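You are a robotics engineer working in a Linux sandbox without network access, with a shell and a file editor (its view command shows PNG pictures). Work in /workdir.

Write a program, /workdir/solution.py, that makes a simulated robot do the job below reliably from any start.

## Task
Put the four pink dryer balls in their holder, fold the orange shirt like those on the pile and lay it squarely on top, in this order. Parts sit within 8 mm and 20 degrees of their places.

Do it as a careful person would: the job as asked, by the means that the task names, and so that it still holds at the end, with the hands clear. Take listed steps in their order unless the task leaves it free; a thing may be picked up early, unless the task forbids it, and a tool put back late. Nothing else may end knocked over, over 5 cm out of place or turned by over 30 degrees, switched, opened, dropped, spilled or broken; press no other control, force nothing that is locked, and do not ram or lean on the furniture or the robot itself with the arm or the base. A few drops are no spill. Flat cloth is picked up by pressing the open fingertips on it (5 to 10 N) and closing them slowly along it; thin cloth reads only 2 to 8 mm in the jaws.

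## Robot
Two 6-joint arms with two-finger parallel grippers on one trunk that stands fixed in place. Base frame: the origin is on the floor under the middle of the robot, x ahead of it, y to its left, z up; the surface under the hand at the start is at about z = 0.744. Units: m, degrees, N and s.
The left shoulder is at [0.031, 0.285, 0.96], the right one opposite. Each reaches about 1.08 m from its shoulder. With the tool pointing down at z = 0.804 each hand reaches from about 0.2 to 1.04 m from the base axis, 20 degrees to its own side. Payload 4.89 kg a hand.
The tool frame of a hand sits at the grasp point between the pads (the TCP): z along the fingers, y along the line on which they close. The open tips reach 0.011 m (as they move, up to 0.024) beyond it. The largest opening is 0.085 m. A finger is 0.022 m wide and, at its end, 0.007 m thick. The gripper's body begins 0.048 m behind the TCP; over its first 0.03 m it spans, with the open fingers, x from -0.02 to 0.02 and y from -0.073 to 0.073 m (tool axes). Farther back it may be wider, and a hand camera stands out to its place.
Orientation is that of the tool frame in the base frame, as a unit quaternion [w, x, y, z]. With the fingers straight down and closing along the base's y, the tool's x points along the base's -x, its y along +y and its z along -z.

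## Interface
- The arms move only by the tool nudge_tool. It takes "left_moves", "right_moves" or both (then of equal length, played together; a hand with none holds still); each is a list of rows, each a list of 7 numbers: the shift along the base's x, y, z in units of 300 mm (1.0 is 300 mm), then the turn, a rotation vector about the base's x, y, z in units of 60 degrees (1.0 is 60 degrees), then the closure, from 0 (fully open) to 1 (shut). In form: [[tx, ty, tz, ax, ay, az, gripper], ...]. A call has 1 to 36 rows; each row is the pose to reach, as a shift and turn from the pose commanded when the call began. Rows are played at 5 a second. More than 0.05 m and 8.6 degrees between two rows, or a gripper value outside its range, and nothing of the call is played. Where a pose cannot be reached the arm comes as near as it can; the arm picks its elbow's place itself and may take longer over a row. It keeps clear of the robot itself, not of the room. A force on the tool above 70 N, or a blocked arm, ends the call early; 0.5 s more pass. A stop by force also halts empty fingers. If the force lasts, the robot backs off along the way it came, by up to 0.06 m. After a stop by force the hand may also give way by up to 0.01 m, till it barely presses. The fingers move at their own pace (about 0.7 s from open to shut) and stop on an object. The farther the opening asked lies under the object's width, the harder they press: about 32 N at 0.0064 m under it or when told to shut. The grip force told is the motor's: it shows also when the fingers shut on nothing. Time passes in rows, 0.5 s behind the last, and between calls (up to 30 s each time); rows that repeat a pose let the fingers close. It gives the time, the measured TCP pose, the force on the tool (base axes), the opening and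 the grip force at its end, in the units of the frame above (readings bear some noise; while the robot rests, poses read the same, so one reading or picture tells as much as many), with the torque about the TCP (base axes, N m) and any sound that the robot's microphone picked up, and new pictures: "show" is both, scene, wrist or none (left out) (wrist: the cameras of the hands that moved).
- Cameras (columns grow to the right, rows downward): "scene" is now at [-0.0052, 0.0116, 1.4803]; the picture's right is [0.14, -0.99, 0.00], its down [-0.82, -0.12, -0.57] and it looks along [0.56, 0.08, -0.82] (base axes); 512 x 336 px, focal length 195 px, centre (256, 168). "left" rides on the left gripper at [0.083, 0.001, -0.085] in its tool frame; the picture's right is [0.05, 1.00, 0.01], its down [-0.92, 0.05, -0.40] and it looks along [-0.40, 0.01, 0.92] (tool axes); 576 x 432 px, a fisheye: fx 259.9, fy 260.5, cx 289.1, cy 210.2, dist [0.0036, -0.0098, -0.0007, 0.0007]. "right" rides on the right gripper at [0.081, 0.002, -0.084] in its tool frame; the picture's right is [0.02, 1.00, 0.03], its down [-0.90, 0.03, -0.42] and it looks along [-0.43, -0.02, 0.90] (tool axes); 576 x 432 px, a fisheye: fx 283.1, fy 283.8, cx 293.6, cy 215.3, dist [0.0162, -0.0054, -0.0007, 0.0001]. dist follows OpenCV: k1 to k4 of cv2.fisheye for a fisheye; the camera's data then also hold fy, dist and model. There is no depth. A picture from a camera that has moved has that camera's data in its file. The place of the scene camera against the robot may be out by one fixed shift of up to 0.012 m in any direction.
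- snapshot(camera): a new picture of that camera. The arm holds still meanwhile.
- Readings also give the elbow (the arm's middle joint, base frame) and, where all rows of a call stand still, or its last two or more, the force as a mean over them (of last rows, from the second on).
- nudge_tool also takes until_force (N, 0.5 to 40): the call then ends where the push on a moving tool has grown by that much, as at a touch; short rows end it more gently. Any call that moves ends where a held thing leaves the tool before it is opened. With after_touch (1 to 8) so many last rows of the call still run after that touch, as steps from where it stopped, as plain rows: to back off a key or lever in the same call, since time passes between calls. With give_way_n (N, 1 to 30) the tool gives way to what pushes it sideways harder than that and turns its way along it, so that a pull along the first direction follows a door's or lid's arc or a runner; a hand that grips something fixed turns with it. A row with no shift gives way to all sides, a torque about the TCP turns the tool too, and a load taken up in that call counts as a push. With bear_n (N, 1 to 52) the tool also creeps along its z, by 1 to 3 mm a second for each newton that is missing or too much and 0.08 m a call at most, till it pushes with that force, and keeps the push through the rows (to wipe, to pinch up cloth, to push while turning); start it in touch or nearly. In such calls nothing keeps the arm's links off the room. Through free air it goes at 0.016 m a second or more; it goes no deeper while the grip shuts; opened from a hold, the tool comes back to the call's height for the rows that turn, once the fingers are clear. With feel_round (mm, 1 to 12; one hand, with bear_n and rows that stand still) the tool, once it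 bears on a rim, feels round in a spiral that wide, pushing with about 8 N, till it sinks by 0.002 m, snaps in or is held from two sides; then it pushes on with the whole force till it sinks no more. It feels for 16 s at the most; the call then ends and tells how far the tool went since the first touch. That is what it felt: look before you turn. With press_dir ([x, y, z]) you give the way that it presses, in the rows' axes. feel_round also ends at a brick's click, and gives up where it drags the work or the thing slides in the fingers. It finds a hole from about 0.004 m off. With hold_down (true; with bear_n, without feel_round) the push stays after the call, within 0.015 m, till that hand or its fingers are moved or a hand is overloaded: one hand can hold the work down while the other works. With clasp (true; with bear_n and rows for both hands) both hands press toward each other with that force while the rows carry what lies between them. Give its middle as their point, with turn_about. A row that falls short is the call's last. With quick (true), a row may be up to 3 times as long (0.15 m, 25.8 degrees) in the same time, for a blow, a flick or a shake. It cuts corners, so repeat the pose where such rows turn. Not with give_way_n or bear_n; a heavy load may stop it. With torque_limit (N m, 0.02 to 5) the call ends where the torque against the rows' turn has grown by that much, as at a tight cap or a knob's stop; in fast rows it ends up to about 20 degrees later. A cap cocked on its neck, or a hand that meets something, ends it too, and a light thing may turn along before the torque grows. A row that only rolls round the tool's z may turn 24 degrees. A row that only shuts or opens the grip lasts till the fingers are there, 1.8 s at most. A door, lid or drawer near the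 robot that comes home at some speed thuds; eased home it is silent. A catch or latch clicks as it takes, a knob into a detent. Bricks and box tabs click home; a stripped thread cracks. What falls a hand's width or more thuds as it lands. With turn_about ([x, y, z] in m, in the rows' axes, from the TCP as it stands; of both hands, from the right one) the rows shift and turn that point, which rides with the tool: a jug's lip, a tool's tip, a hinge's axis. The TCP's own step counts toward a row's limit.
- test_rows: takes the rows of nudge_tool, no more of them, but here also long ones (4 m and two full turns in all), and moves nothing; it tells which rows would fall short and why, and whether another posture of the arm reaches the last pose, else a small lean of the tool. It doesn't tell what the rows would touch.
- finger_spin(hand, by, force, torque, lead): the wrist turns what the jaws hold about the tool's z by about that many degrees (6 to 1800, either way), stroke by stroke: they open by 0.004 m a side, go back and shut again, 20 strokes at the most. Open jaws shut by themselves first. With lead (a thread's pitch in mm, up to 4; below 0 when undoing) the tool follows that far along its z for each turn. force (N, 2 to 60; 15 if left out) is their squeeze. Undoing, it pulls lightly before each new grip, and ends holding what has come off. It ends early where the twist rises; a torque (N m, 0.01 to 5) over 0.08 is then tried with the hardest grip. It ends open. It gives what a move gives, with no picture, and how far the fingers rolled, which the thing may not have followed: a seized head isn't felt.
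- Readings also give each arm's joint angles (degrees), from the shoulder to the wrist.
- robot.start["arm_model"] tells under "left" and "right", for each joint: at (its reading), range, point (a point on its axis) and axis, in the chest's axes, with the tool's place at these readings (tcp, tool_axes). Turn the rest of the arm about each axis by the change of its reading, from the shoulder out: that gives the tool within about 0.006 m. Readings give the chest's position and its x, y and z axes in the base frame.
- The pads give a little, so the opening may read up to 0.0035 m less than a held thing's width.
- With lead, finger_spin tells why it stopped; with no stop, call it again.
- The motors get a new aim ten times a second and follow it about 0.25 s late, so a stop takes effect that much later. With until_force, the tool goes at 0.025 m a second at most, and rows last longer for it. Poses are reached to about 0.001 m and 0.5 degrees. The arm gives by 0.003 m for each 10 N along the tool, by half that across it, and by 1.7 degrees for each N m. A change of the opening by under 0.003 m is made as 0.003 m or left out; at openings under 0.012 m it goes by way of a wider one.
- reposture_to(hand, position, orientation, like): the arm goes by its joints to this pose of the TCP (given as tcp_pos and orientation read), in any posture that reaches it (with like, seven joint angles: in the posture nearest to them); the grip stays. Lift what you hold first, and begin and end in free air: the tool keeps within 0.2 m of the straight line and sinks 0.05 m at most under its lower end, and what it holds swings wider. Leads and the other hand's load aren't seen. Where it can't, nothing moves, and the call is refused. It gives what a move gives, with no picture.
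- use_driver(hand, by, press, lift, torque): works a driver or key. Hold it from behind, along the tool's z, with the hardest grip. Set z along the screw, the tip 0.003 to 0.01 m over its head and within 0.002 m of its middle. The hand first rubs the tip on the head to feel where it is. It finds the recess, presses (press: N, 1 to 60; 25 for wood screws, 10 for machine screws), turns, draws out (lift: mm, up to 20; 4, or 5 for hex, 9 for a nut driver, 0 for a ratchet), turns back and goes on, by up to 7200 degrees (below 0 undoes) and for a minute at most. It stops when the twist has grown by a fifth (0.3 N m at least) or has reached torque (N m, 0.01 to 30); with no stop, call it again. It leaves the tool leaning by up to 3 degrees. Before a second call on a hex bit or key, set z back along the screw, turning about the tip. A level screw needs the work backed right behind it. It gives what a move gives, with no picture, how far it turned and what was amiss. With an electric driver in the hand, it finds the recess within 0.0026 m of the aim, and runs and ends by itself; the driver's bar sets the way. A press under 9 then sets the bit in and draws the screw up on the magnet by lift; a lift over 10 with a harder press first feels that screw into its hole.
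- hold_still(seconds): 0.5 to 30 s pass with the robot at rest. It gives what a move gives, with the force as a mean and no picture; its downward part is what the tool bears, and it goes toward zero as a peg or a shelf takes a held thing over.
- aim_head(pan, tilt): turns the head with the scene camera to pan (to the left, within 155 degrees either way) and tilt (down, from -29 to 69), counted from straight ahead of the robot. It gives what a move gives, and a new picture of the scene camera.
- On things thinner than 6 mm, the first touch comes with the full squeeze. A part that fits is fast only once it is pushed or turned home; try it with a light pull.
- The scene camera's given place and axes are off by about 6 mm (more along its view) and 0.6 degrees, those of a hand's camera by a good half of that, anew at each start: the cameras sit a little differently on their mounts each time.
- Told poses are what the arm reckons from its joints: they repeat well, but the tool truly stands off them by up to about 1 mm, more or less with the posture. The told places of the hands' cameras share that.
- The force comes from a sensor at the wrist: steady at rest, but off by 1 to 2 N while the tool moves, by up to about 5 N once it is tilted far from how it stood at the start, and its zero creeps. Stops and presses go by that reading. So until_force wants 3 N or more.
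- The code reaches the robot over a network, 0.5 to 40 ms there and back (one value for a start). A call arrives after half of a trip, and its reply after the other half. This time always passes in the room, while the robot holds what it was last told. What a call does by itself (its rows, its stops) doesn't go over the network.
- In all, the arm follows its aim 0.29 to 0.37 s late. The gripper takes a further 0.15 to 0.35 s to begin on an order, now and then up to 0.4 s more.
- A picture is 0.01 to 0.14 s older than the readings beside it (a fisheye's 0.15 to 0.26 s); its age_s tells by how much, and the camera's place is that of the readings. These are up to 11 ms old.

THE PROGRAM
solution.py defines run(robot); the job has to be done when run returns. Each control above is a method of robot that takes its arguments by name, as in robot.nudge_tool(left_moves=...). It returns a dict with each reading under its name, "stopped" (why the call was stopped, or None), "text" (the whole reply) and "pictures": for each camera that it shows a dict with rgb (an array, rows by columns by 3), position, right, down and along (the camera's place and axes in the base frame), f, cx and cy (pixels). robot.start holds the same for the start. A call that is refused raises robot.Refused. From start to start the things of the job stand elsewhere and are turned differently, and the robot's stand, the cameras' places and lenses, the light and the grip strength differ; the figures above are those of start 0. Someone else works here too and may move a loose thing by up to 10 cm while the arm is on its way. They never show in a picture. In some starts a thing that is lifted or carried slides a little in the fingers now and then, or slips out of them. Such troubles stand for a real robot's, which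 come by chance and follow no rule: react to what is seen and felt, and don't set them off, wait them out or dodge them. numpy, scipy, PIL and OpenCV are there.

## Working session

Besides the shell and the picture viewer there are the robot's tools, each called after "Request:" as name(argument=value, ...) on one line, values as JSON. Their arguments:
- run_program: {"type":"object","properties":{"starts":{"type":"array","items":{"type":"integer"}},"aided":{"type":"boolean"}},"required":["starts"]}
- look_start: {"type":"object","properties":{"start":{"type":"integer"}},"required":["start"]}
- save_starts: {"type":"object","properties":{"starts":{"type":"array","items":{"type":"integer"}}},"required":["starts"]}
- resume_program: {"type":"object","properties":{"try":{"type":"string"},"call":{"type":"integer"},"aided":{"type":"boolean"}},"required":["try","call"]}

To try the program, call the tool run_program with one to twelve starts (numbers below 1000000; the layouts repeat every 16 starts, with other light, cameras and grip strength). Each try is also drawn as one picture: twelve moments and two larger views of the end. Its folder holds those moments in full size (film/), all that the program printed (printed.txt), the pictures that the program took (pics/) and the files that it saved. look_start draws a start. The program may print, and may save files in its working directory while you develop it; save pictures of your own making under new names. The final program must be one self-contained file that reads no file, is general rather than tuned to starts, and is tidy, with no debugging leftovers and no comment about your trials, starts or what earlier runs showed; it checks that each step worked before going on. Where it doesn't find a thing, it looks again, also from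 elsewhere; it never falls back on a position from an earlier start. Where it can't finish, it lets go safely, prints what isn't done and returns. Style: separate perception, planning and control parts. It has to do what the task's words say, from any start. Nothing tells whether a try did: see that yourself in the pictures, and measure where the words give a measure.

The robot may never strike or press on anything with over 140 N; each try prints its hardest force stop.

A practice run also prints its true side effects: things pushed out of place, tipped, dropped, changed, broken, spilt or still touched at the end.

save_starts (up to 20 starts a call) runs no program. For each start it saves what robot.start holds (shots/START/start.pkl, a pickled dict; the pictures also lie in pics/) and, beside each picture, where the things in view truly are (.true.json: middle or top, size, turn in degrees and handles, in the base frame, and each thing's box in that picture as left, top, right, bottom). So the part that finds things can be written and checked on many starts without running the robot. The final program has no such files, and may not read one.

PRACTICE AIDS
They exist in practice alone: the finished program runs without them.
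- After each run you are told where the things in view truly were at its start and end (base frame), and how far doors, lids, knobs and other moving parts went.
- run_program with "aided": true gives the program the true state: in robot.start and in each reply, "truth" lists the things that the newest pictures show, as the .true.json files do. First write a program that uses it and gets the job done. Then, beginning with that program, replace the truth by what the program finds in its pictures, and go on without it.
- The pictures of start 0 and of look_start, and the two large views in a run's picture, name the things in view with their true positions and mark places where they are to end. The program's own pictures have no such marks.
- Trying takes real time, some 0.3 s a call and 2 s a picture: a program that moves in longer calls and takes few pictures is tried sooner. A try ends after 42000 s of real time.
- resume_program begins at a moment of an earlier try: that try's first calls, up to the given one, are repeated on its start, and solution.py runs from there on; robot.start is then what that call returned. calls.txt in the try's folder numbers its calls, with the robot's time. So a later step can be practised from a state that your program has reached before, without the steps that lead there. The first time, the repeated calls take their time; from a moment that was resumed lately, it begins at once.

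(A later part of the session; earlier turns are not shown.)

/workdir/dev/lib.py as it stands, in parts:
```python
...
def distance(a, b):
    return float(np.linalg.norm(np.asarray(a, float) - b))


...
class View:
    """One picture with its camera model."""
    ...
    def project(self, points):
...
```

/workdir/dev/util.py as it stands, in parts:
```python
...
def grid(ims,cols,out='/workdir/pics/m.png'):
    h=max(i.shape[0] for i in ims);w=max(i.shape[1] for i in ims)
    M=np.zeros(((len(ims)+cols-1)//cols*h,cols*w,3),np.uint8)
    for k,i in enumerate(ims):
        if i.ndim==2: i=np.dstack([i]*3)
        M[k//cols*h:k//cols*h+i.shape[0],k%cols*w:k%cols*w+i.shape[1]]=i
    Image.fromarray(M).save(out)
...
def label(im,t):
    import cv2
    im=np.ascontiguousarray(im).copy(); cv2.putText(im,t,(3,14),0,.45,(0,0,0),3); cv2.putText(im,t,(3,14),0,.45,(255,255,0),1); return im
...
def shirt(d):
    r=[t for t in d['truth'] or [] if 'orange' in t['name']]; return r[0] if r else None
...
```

View /workdir/pics/m.png

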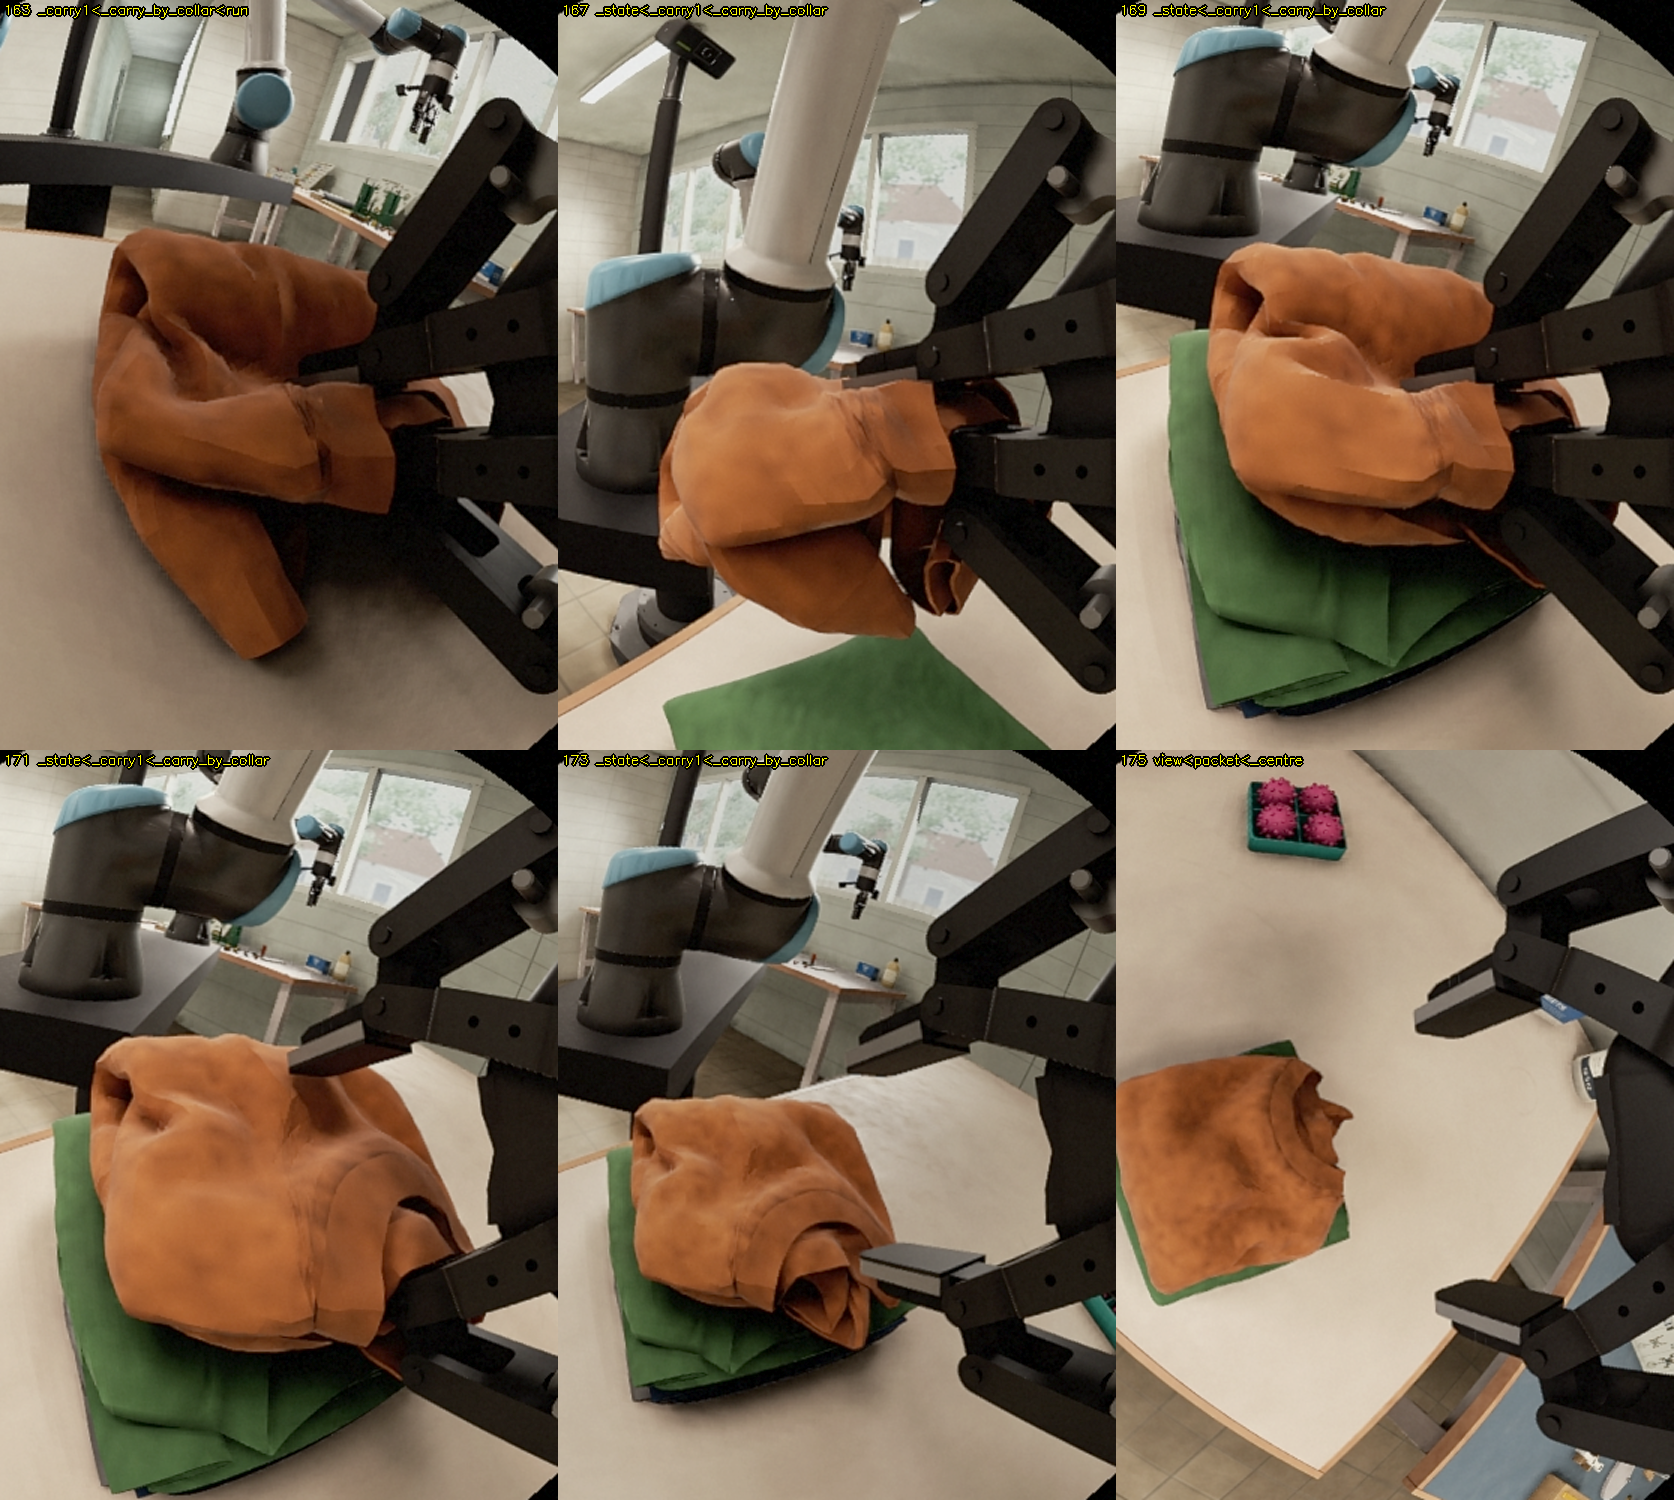

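```bash
cd /workdir/dev; cat src/20_plan.py; for f in exp/e33.py exp/e34.py exp/e35.py exp/e36.py exp/e37.py exp/e38.py exp/one.py; do echo "## $f"; head -c 1800 $f; done
```

```text
# ======================================================================================
# Planning
# ======================================================================================

ARM_BASE = {hand: np.array([0.06, 0.42 * SIDE[hand], 0.96]) for hand in HANDS}
UPPER_ARM, FOREARM, WRIST_LINK, HAND_LENGTH = 0.425, 0.392, 0.1, 0.242
SHOULDER_OFFSET, WRIST_OFFSET = 0.138, 0.134
SELF_CLEARANCE, HEAD_CLEARANCE, ARM_CLEARANCE, TRUNK_FRONT = 0.022, 0.03, 0.035, 0.17
BEARABLE_STRAIN = 0.008

# The neck and the head as spheres (x, y, z, radius).
HEAD_SPHERES = np.array([(-0.08, 0.0, z, 0.035) for z in np.linspace(0.9, 1.3, 7)] + [(-0.1, 0.0, 1.5, 0.13)])
# The spheres that cover the links of an arm, as (share of the way along the link, radius).
LINK_SPHERES = [np.array(spheres) for spheres in (
    [(0.0, 0.066), (0.5, 0.066), (1.0, 0.066)],                                   # column
    [(0.06, 0.083), (0.3, 0.052), (0.45, 0.052), (0.6, 0.052), (0.91, 0.112)],    # upper arm
    [(0.0, 0.075)] + [(share, 0.05) for share in np.linspace(0.2, 1, 8)],         # forearm
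    [(0.33, 0.049), (0.67, 0.049)],                                               # wrist's offset
    [(0.0, 0.047), (0.5, 0.046), (1.0, 0.046)],                                   # wrist's link
    [(-0.08, 0.042), (0.2, 0.043), (0.4, 0.043), (0.65, 0.06), (1.0, 0.02)],      # hand
    [(1.0, 0.036)])]                                                              # camera

Posture = namedtuple("Posture", "stretch pitch swing roll inner wrist knuckle")


def posture(hand, pos, rot):
    """Elbow-up solution of an arm: shoulder-to-wrist distance, wrist angles and wrist places."""
    knuckle = pos - HAND_LENGTH * rot[:, 2]
    offset = knuckle - ARM_BASE[hand]
    radius = max(np.hypot(offset[0], offset[1]), WRIST_OFFSET + 1e-6)
    ahead = at(heading(yaw_of(offset) + SIDE[hand] * np.degrees(np.arcsin(WRIST_OFFSET / radius))), 0)
    across = at(left_of(ahead), 0)
    forward, sideways, upward = rot[:, 2] @ ahead, rot[:, 2] @ across, rot[2, 2]
    link = unit(forward * UP - upward * ahead)
    wrist = knuckle - WRIST_LINK * link
    out, height = (wrist - ARM_BASE[hand]) @ ahead, wrist[2] - ARM_BASE[hand][2]
    stretch = np.hypot(out, height) * np.sign(out)
    bend = (stretch ** 2 + FOREARM ** 2 - UPPER_ARM ** 2) / (2 * abs(stretch) * FOREARM + 1e-9)
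    forearm = 90 - yaw_of((out, height)) + np.degrees(np.arccos(np.clip(bend, -1, 1)))
    return Posture(stretch, forearm + yaw_of((-upward, forward)),
                   np.degrees(np.arcsin(np.clip(sideways, -1, 1))),
                   yaw_of((-link @ rot[:, 0], link @ rot[:, 1])), -SIDE[hand] * across, wrist, knuckle)


def reaches(hand, pos, rot, spare=0.015):
    arm = posture(hand, pos, rot)
    return (0.17 < arm.stretch < UPPER_ARM + FOREARM - spare and arm.pitch < 265
            and abs(arm.swing) < 70 and abs(arm.roll) < 165)


def within_reach(hand, pose):
    """The pose, drawn level toward the shoulder if the arm is too short for it."""
    for _ in range(6):
        arm = posture(hand, pose.pos, pose.rot)
        excess = arm.stretch + 0.01 - UPPER_ARM - FOREARM
        if excess < 0.001:
            break
        pose = pose._replace(pos=pose.pos + excess * at(unit((ARM_BASE[hand] - arm.wrist)[:2]), 0))
    return pose


def link_spheres(hand, pose, arm):
    """For each link of an arm, the spheres (x, y, z, radius) that cover it."""
    base, forearm_end = ARM_BASE[hand], arm.wrist - WRIST_OFFSET * arm.inner
    chord = unit(forearm_end - base)
    out = min((arm.stretch ** 2 + UPPER_ARM ** 2 - FOREARM ** 2) / (2 * abs(arm.stretch) + 1e-9), UPPER_ARM)
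    upper_arm = out * chord + np.sqrt(UPPER_ARM ** 2 - out ** 2) * unit(UP - chord[2] * chord)
    shoulder = base + SHOULDER_OFFSET * arm.inner
    links = ((base - 0.16 * UP, base), (shoulder, shoulder + upper_arm), (base + upper_arm, forearm_end),
             (forearm_end, arm.wrist), (arm.wrist, arm.knuckle), (arm.knuckle, pose.pos),
             (pose.pos, pose.pos + pose.rot @ [0.07, 0.0, -0.1]))
    return [np.hstack([start + spheres[:, :1] * (end - start), spheres[:, 1:]])
            for (start, end), spheres in zip(links, LINK_SPHERES)]


def arm_spheres(hand, pose):
    return np.vstack(link_spheres(hand, pose, posture(hand, pose.pos, pose.rot)))


def clearance(spheres, others):
    return (cdist(spheres[:, :3], others[:, :3]) - spheres[:, 3:] - others[:, 3]).min()


def strain(hand, pose, ground):
    """Zero where an arm takes a pose freely; `ground(places, radii)` is the height of what lies below."""
    arm = posture(hand, pose.pos, pose.rot)
    on_hand = pose.pos + np.array([(0.088, 0, -0.09), (0, 0.068, -0.055), (0, -0.068, -0.055)]) @ pose.rot.T
    bulges = np.array([arm.wrist, arm.wrist - WRIST_OFFSET * arm.inner, arm.knuckle, *on_hand])
    radii = np.array([0.085, 0.065, 0.07, 0.04, 0.006, 0.006])
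    links = link_spheres(hand, pose, arm)
    root, end = np.vstack(links[:2]), np.vstack(links[4:])
    return max(0.0, (ground(bulges, radii) + radii - bulges[:, 2]).max(),
               arm.stretch + 0.015 - UPPER_ARM - FOREARM, 0.2 - arm.stretch, (arm.pitch - 260) / 500,
               (abs(arm.swing) - 66) / 500, (abs(arm.roll) - 165) / 500, SELF_CLEARANCE - clearance(root, end),
               HEAD_CLEARANCE - clearance(root, HEAD_SPHERES),
               np.minimum(TRUNK_FRONT - end[:, 0], 0.5 - np.abs(end[:, 1])).max())


def clash(*arms):
    """Zero where arms, given as spheres, keep clear of each other."""
    return max(0.0, ARM_CLEARANCE - clearance(*arms)) if len(arms) == 2 else 0.0


def joint_strain(poses, ground):
    """Zero where the hands take their poses freely at the same time."""
    return max(clash(*(arm_spheres(*item) for item in poses.items())),
               *(strain(*item, ground) for item in poses.items()))


def easiest(hand, poses, ground):
    """The first of some poses that the arm takes freely, or else the least strained one."""
    tried = []
    for pose in poses:
        tried.append((strain(hand, pose, ground), pose))
        if tried[-1][0] == 0:
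            break
    return min(tried, key=lambda option: option[0])[1]


def cheapest(options, surcharge):
    """The best of some (cost, option), with a `surcharge(option)` worked out only where it matters."""
    best = np.inf, None
    for cost, option in sorted(options, key=lambda entry: entry[0]):
        if cost >= best[0]:
            break
        best = min(best, (cost + surcharge(option), option), key=lambda entry: entry[0])
    return best


def in_step(paths):
    """Turns a path for each hand into steps that the hands take together."""
    return [dict(zip(paths, poses)) for poses in zip(*paths.values())]


def outward_yaw(hand, place):
    """The way an arm points when its hand is over a place."""
    offset = np.asarray(place[:2]) - ARM_BASE[hand][:2]
    ratio = WRIST_OFFSET / max(np.linalg.norm(offset), 0.2)
    return yaw_of(offset) + SIDE[hand] * np.degrees(np.arcsin(ratio))


def viewpoint(hand, target, height, yaw=None, slant=0.12, spare=0):
    """A pose that puts the hand's camera as nearly over `target` as the arm allows.

    `spare` degrees more of the picture are kept for what lies on the near side of it.
    """
    yaw = outward_yaw(hand, target) if yaw is None else yaw
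    for back in np.arange(slant * height, 0.6, 0.02):
        angle = np.degrees(np.arctan2(back, height))
        for lean in np.arange(min(max(angle - 20, 0), angle - spare), angle - spare + 1, 5):
            rot = tool_axes(yaw, lean)
            pos = target + at(-back * heading(yaw), height) - rot @ [0.082, 0.0, -0.085]
            if reaches(hand, pos, rot):
                return Pose(pos, rot)
    return Pose(target + height * UP, tool_axes(yaw))


def holder_cells(holder):
    reach = (holder.size.mean() - 0.004) / 4 * np.sqrt(2)
    return [holder.centre + reach * heading(holder.yaw + 45 + 90 * k) for k in range(4)]


def best_orientation(hand, pos, cost_of_yaw, most_lean):
    """The cheapest orientation with level jaws that reaches `pos` and the air above it."""
    best, least = None, np.inf
    outward = outward_yaw(hand, pos)
    for yaw in outward + np.arange(-90, 91, 7.5):
        for lean in np.arange(0, most_lean + 1, 5):
            rot = tool_axes(yaw, lean)
            if reaches(hand, pos, rot) and reaches(hand, pos + 0.06 * UP, rot):
                cost = cost_of_yaw(yaw) + lean / 30 + abs(yaw - outward) / 150
                if cost < least:
                    best, least = rot, cost
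                break
    return best


def plan_ball_grasp(hand, ball, room):
    """Orientation whose open fingers stay clear; `room` tells the free distance at places."""
    def crowding(yaw):
        spots = ball[:2] + np.outer([-0.065, -0.045, 0.045, 0.065], left_of(heading(yaw)))
        return max(0.0, 0.035 - room(spots).min()) / 0.01
    return best_orientation(hand, ball, crowding, 30)


def plan_ball_release(hand, cell, holder):
    """Orientation that puts the fingers in a cell's corners, between its neighbours."""
    return best_orientation(hand, cell, lambda yaw: (wrap(yaw - holder.yaw - 45, 90) / 35) ** 2, 55)


## exp/e33.py
def _lab(robot):
    rig,sc=_resume(robot,'028_start97'); self=st=Stacking(rig,sc); hand='right'
    v=rig.look('right'); t=rig.robot.shirt; c=np.array(t['centre'][:2])
    packet=st.outline(v,c,.014).rectangle(yaw_of(np.subtract(t['neck'],t['centre']))); pile=sc.pile; F=Frame(pile.centre,pile.yaw)
    carry=plan_carry({hand:collar_grip(hand,packet,pile)},packet,sc.z,advanced(pile,.023),sc.z+PILE_HEIGHT,sc.ground)
    self.scoop(carry.grips,Frame(packet.centre,packet.yaw),carry.rots,(0.08,0.06,0.042,0.024)); rig.look('right')
    self.move(*[Leg(p,SLOW) for p in carry.rising])
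    W=_watch(rig,sc,'left',rig.tips(hand)-.06*UP,[rig.aim[hand]],packet.yaw)
    if W: rig.move(Leg({'left':W},BRISK),pause(2)); rig.look('left')
    rig.look('right')
    rig.move(Leg({'left':st.aside('left')},BRISK))
    self.move(*[Leg(p) for p in carry.crossing],pause(1))
    W=_watch(rig,sc,'left',at(pile.centre,sc.z+.12),[p[hand] for p in carry.laying])
    if W: rig.move(Leg({'left':W},BRISK),pause(2)); rig.look('left')
    a,b,c=[p[hand] for p in carry.laying]
    for p in (a,halfway(a,b),b,halfway(b,c),c):
        self.move(Leg({hand:p},.08)); rig.look('left'); rig.look('right')
    o,w,r=carry.leaving
    self.move(Leg(o,.03),pause(1),Leg(w,.06),Leg(r,.15))
    shape,p=_report(st,'laid')
    z=sc.z+PILE_HEIGHT
    for side in (1,-1):
        way=unit([side,1]@F.axes); spot=shape.outermost(way,0.016); goal=F.to_base(np.array([side,1])*(pile.size[::-1]/2-.018))
        print('CORNER',_fmt(F.to_local(spot)),_fmt(F.to_local(goal)))
        if (goal-spot)@way<.008: continue
        rot=level_jaws(hand,at(spot,z),nearest_yaw(hand,spot,yaw_of(way)),.03).rot
        P=lambda q,dz,g:{hand:tips_pose(at(q,z+dz),rot,g)}
        st.travel(P(spot,.05,.03),Leg(P(spot,-.004,.03),.07),pause(1),Leg(P(spot## exp/e34.py
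HANGING=Stage(0.8,1.0,(60,0)); SLOPING=Stage(0.25,0.47,(60,0))
def _plan(sc,packet,k=-1,depth=.052):
    a,b=_turned(packet,k),_turned(sc.pile,k)
    return plan_carry({'right':collar_grip('right',a,b,depth)},a,sc.z,advanced(b,.006),sc.z+PILE_HEIGHT,sc.ground),a
def _lab(robot): _try(robot,_plan)
## exp/e35.py
HANGING=Stage(0.8,1.0,(60,-10)); SLOPING=Stage(0.15,0.47,(60,0))
def _plan(sc,packet,k=0,depth=.056):
    a,b=_turned(packet,k),_turned(sc.pile,k)
    return plan_carry({'right':collar_grip('right',a,b,depth)},a,sc.z,advanced(b,.016),sc.z+PILE_HEIGHT,sc.ground),a
def _lab(robot): _try(robot,_plan)
## exp/e36.py
HANGING=Stage(0.55,0.9,(60,-30)); SLOPING=Stage(-0.13,0.42,(60,-10))
def _plan(sc,packet,k=0,depth=.056):
    a,b=_turned(packet,k),_turned(sc.pile,k)
    return plan_carry({'right':collar_grip('right',a,b,depth)},a,sc.z,advanced(b,.012),sc.z+PILE_HEIGHT,sc.ground),a
def _lab(robot):
    st=_try(robot,_plan); st._pat_flat(st.packet(st.scene.pile,PILE_HEIGHT)[1]); _report(st,'patted')
## exp/e37.py
HANGING=Stage(0.8,1.05,(60,0)); SLOPING=Stage(0.2,0.47,(50,0))
def _plan(sc,packet,slew=45,side=-1,depth=.04):
    a,b=_turned(packet,2),_turned(sc.pile,2)
    g=Grip(np.array([-.012*np.sin(np.radians(slew)),a.size[0]/2-depth]),depth,180.,side,slew)
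    return plan_carry({'right':g},a,sc.z,advanced(b,.006),sc.z+PILE_HEIGHT,sc.ground),a
def _lab(robot): _try(robot,_plan)
## exp/e38.py
HANGING=Stage(0.8,1.0,(60,-10)); SLOPING=Stage(0.15,0.47,(60,0))
def _plan(sc,packet,depth=.054):
    return plan_carry({'right':collar_grip('right',packet,sc.pile,depth)},packet,sc.z,advanced(sc.pile,.006),sc.z+PILE_HEIGHT,sc.ground),packet
def _poses(sc,packet,carry):
    F=Frame(packet.centre,packet.yaw); g=carry.grips['right']
    lg=min(side_grips('left',(packet.size[1]/2-SIDE_DEPTH,packet.size[0]/2-.045),range(-20,61,20)),key=lambda g:gripping_cost('left',g,F,sc.z,sc.ground))
    rot=grip_pose('left',lg,F,sc.z,.024,sc.ground,48).rot
    up=lower_tip_pose(lg.tip(F,sc.z+.05,-.006),rot,.008)._replace(gap=0.0); down=lower_tip_pose(lg.tip(F,sc.z+.008),rot,.008)._replace(gap=0.0)
    R=lambda short,h,gap,tilt:lower_tip_pose(g.tip(F,sc.z+h,short),g.axes(F,tilt,0),gap)
    print(lg,g,[joint_strain({'left':l,'right':r},sc.ground) for l in (up,down) for r in (R(.064,.04,.085,52),R(0,0,.085,52),R(0,0,.03,48))])
    return F,lg,rot,up,down,R
def _scoop(self,grips,frame,rots,gaps,_plain=Stacking.scoop):
    sc=self.scene; packet=_P[0]; F,lg,rot,up,down,R=_poses(sc,packet,_P[1])
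    _plain(self,{'left':lg},F,{'left':rot},(.08,.06,.042,.024)); self.move(Leg({'left':up},SLOW))
    self.travel({'right':R(.064,.04,.085,52)},Leg({'right':R(.064,.001,.085,52)},.07)); self.rig.look('right')
    self.move(Leg({'right':R(0,.001,.085,52)},.06)); self.rig.look('right')
    self.move(Leg({'left':down},SLOW),*[Leg({'left':p},s) for p,s in zip(leaving_poses(lg,packet,sc.z,rot),(.02,.06,.15))])
    for gap,tilt in ((.06,50),(.03,48)): self.move(Leg({'right':Pose(gap=gap)}),Leg({'right':R(0,.001,gap,tilt)},.05))
    self.move(Leg({'right':Pose(gap=0.0)})); self.move(Leg({'left':self.aside('left')},BRISK))
Stacking.scoop=_scoop
_P=[]
def _lab(robot):
    def plan(sc,packet):
        c,b=_plan(s## exp/one.py
def _watch(rig,sc,hand,target,others,prefer=None,dist=0.26):
    best=None
    for yaw in range(-180,180,10):
        for back in np.arange(dist,0.5,0.03):
            for h in (0.06,0.12):
                for lean in (40,55):
                    rot=tool_axes(yaw,lean); P=Pose(target+at(-back*heading(yaw),h)-rot@[.082,0,-.085],rot,FULL_GAP)
                    c=back+.3*h+(0 if prefer is None else abs(wrap(yaw-prefer,180))/300)
                    if best and c>=best[0]: continue
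                    if reaches(hand,*P[:2]) and strain(hand,P,sc.ground)==0 and all(clearance(arm_spheres(hand,P),arm_spheres(OTHER[hand],o))>.05 for o in others): best=(c,P,yaw,back)
    print('WATCH',best and best[2:]); return best and best[1]
def _report(st,tag):
    sc,rig=st.scene,st.rig; pile=sc.pile; F=Frame(pile.centre,pile.yaw)
    shape,p=st.packet(pile,PILE_HEIGHT); t=rig.robot.shirt; L=F.to_local(shape.outline)
    g=max([x for x in rig.robot.truth if 'folded' in x['name']] or [t],key=lambda x:x['centre'][2])
    print('LOOK',tag,rig.robot.n,_fmt(F.to_local(p.centre)),_fmt(p.size),'skew %.1f'%wrap(p.yaw-pile.yaw),_fmt(L.min(0)),_fmt(L.max(0)),'fill %.2f'%(shape.area/np.prod(np.ptp(L,axis=0)+.002)),'true',_fmt(F.to_local(t['centre'])),'top %.3f'%(t['top_z']-sc.z-.071),'pile',_fmt(F.to_local(g['centre'])),sorted((F.to_local(np.array(t['corners']))*1000).round().tolist(),key=yaw_of))
    return shape,p
def _turned(b,k): return Box(b.centre,np.roll(b.size,k),wrap(b.yaw+90*k))
def _try(robot,plan,run='028_start97'):
    rig,sc=_resume(robot,run); self=st=Stacking(rig,sc); hand='right'
    v=rig.look('right'); t=rig.robot.shirt; c=np.array(t['centre'][:2])
    packet=st.outline(v,c,.014).rectangle(yaw_of(np.subtract(t['neck'],t['centre']))); pile=sc.pile
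    carry,box=plan(sc,packet)
   
```

```bash
cd /workdir/runs; ls -d 03[3-7]* 029* 030* 031*; for d in 03[3-7]*; do echo "== $d"; grep -E "LOOK|carry \{|collar_grip|CORNER" $d/log.txt | cut -c1-260; ls $d/*.pkl | sed 's/.*\/v//' | tr '\n' ' '; echo; done
```

```text
029_start68
030_start68
031_start68
033_start113
034_start113
035_start113
036_start113
037_start113
== 033_start113
   > collar_grip ((0.000,0.039),0.048,180.000,1,0.000)
   > carry {right:((0.000,0.039),0.048,180.000,1,0.000)} [[[10.0, 0.0]], [[30.0, 0.0]], [[50.0, 0.0]]]
LOOK laid 34 (-0.001,-0.009) (0.156,0.161) skew 4.9 (-0.091,-0.092) (0.079,0.085) fill 0.80 true (-0.000,-0.017) top 0.056 pile (0.001,0.005) [[-81.0, -70.0], [67.0, -80.0], [44.0, 73.0], [-49.0, 86.0]]
CORNER (0.042,0.051) (0.066,0.068)
LOOK corner 1 39 (0.005,0.000) (0.161,0.155) skew 1.6 (-0.081,-0.086) (0.088,0.095) fill 0.79 true (0.007,-0.009) top 0.053 pile (0.002,0.006) [[-76.0, -52.0], [73.0, -73.0], [74.0, 77.0], [-39.0, 91.0]]
CORNER (-0.034,0.070) (-0.066,0.068)
LOOK corner -1 44 (-0.006,0.000) (0.158,0.156) skew -1.1 (-0.089,-0.083) (0.080,0.091) fill 0.80 true (-0.001,-0.006) top 0.054 pile (0.002,0.006) [[-80.0, -58.0], [70.0, -65.0], [42.0, 86.0], [-82.0, 89.0]]
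033_start113/scene.pkl 001_right.pkl 007_right.pkl 010_left.pkl 011_right.pkl 016_left.pkl 018_left.pkl 019_right.pkl 021_left.pkl 022_right.pkl 024_left.pkl 025_right.pkl 027_left.pkl 028_right.pkl 030_left.pkl 031_right.pkl 034_right.pkl 039_right.pkl 044_right.pkl 
== 034_start113
   > collar_grip ((0.000,0.033),0.052,180.000,1,0.000)
   > carry {right:((0.000,0.033),0.052,180.000,1,0.000)} [[[60.0, 0.0]], [[60.0, 0.0]], [[50.0, 0.0]]]
LOOK laid 25 (0.014,-0.003) (0.148,0.186) skew 8.5 (-0.083,-0.086) (0.120,0.078) fill 0.78 true (0.015,-0.012) top 0.054 pile (0.000,0.005) [[-73.0, -53.0], [77.0, -79.0], [113.0, 63.0], [-67.0, 70.0]]
034_start113/scene.pkl 001_right.pkl 007_right.pkl 012_left.pkl 014_left.pkl 015_right.pkl 017_left.pkl 018_right.pkl 020_left.pkl 021_right.pkl 023_left.pkl 025_right.pkl 
== 035_start113
   > collar_grip ((0.000,0.031),0.056,180.000,1,0.000)
   > carry {right:((0.000,0.031),0.056,180.000,1,0.000)} [[[70.0, 0.0]], [[60.0, 0.0]], [[50.0, 0.0]]]
LOOK laid 25 (-0.002,0.000) (0.147,0.164) skew 3.5 (-0.089,-0.080) (0.080,0.087) fill 0.82 true (0.000,-0.006) top 0.049 pile (0.001,0.005) [[-84.0, -62.0], [67.0, -74.0], [67.0, 61.0], [-60.0, 76.0]]
035_start113/scene.pkl 001_right.pkl 007_right.pkl 012_left.pkl 014_left.pkl 015_right.pkl 017_left.pkl 018_right.pkl 020_left.pkl 021_right.pkl 023_left.pkl 025_right.pkl 
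== 036_start113
   > collar_grip ((0.000,0.031),0.056,180.000,1,0.000)
   > carry {right:((0.000,0.031),0.056,180.000,1,0.000)} [[[90.0, 0.0]], [[70.0, 0.0]], [[50.0, 0.0]]]
LOOK laid 25 (0.019,-0.015) (0.164,0.152) skew -10.5 (-0.065,-0.104) (0.110,0.074) fill 0.76 true (0.025,-0.020) top 0.059 pile (0.000,0.005) [[-40.0, -73.0], [95.0, -86.0], [59.0, 74.0], [-63.0, 52.0]]
LOOK patted 32 (0.017,-0.016) (0.168,0.153) skew -13.2 (-0.069,-0.102) (0.108,0.080) fill 0.76 true (0.027,-0.023) top 0.037 pile (0.001,0.004) [[-39.0, -79.0], [107.0, -73.0], [65.0, 79.0], [-64.0, 55.0]]
036_start113/scene.pkl 001_right.pkl 007_right.pkl 012_left.pkl 014_left.pkl 015_right.pkl 017_left.pkl 018_right.pkl 020_left.pkl 021_right.pkl 023_left.pkl 025_right.pkl 027_right.pkl 032_right.pkl 
== 037_start113
   > collar_grip ((0.000,0.033),0.054,180.000,1,0.000)
   > carry {right:((0.000,0.033),0.054,180.000,1,0.000)} [[[70.0, 0.0]], [[60.0, 0.0]], [[50.0, 0.0]]]
LOOK laid 35 (0.002,0.007) (0.154,0.166) skew -3.9 (-0.086,-0.073) (0.089,0.094) fill 0.83 true (0.005,-0.002) top 0.052 pile (0.001,0.005) [[-75.0, -66.0], [77.0, -62.0], [67.0, 77.0], [-66.0, 70.0]]
LOOK patted 42 (0.005,0.006) (0.155,0.163) skew -2.2 (-0.081,-0.073) (0.088,0.092) fill 0.87 true (0.007,-0.003) top 0.037 pile (0.003,0.005) [[-72.0, -68.0], [79.0, -66.0], [77.0, 77.0], [-69.0, 72.0]]
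037_start113/scene.pkl 001_right.pkl 009_right.pkl 011_right.pkl 017_right.pkl 022_left.pkl 024_left.pkl 025_right.pkl 027_left.pkl 028_right.pkl 030_left.pkl 031_right.pkl 033_left.pkl 035_right.pkl 037_right.pkl 042_right.pkl 
```

```bash
cd /workdir/dev; cat > t46.py <<'E'
import sys,cv2; from util import *; from lib import *
ims=[]
for a in sys.argv[2:]:
    r,ns=a.split(':'); b,s=r.split('s')
    for n in ns.split(','):
        f=pk(f'{b}_start{s}',f'{int(n):03d}*')[0]; d=pv(f); im=d['pic']['rgb']
        if 'left' in f:
            v=View(d['pic']); c=v.project(np.array(shirt(d)['centre'])).astype(int); w=int(45/distance(v.pos,shirt(d)['centre'])); im=cv2.resize(cv2.getRectSubPix(im,(2*w,2*w),tuple(map(float,c))),(372,372),interpolation=cv2.INTER_CUBIC)[::-1,::-1]
        else: im=np.rot90(im[60:432,70:470],1)
        im=(255*(im/255.)**.75).astype(np.uint8); ims.append(label(im,f"{r} {n}"))
grid(ims,int(sys.argv[1]))
E
python3 t46.py 5 033s113:7,11,19,25,31,10,18,24,30,34 037s113:17,25,28,31,35,22,27,30,33,37
```

```text
(no output)
```

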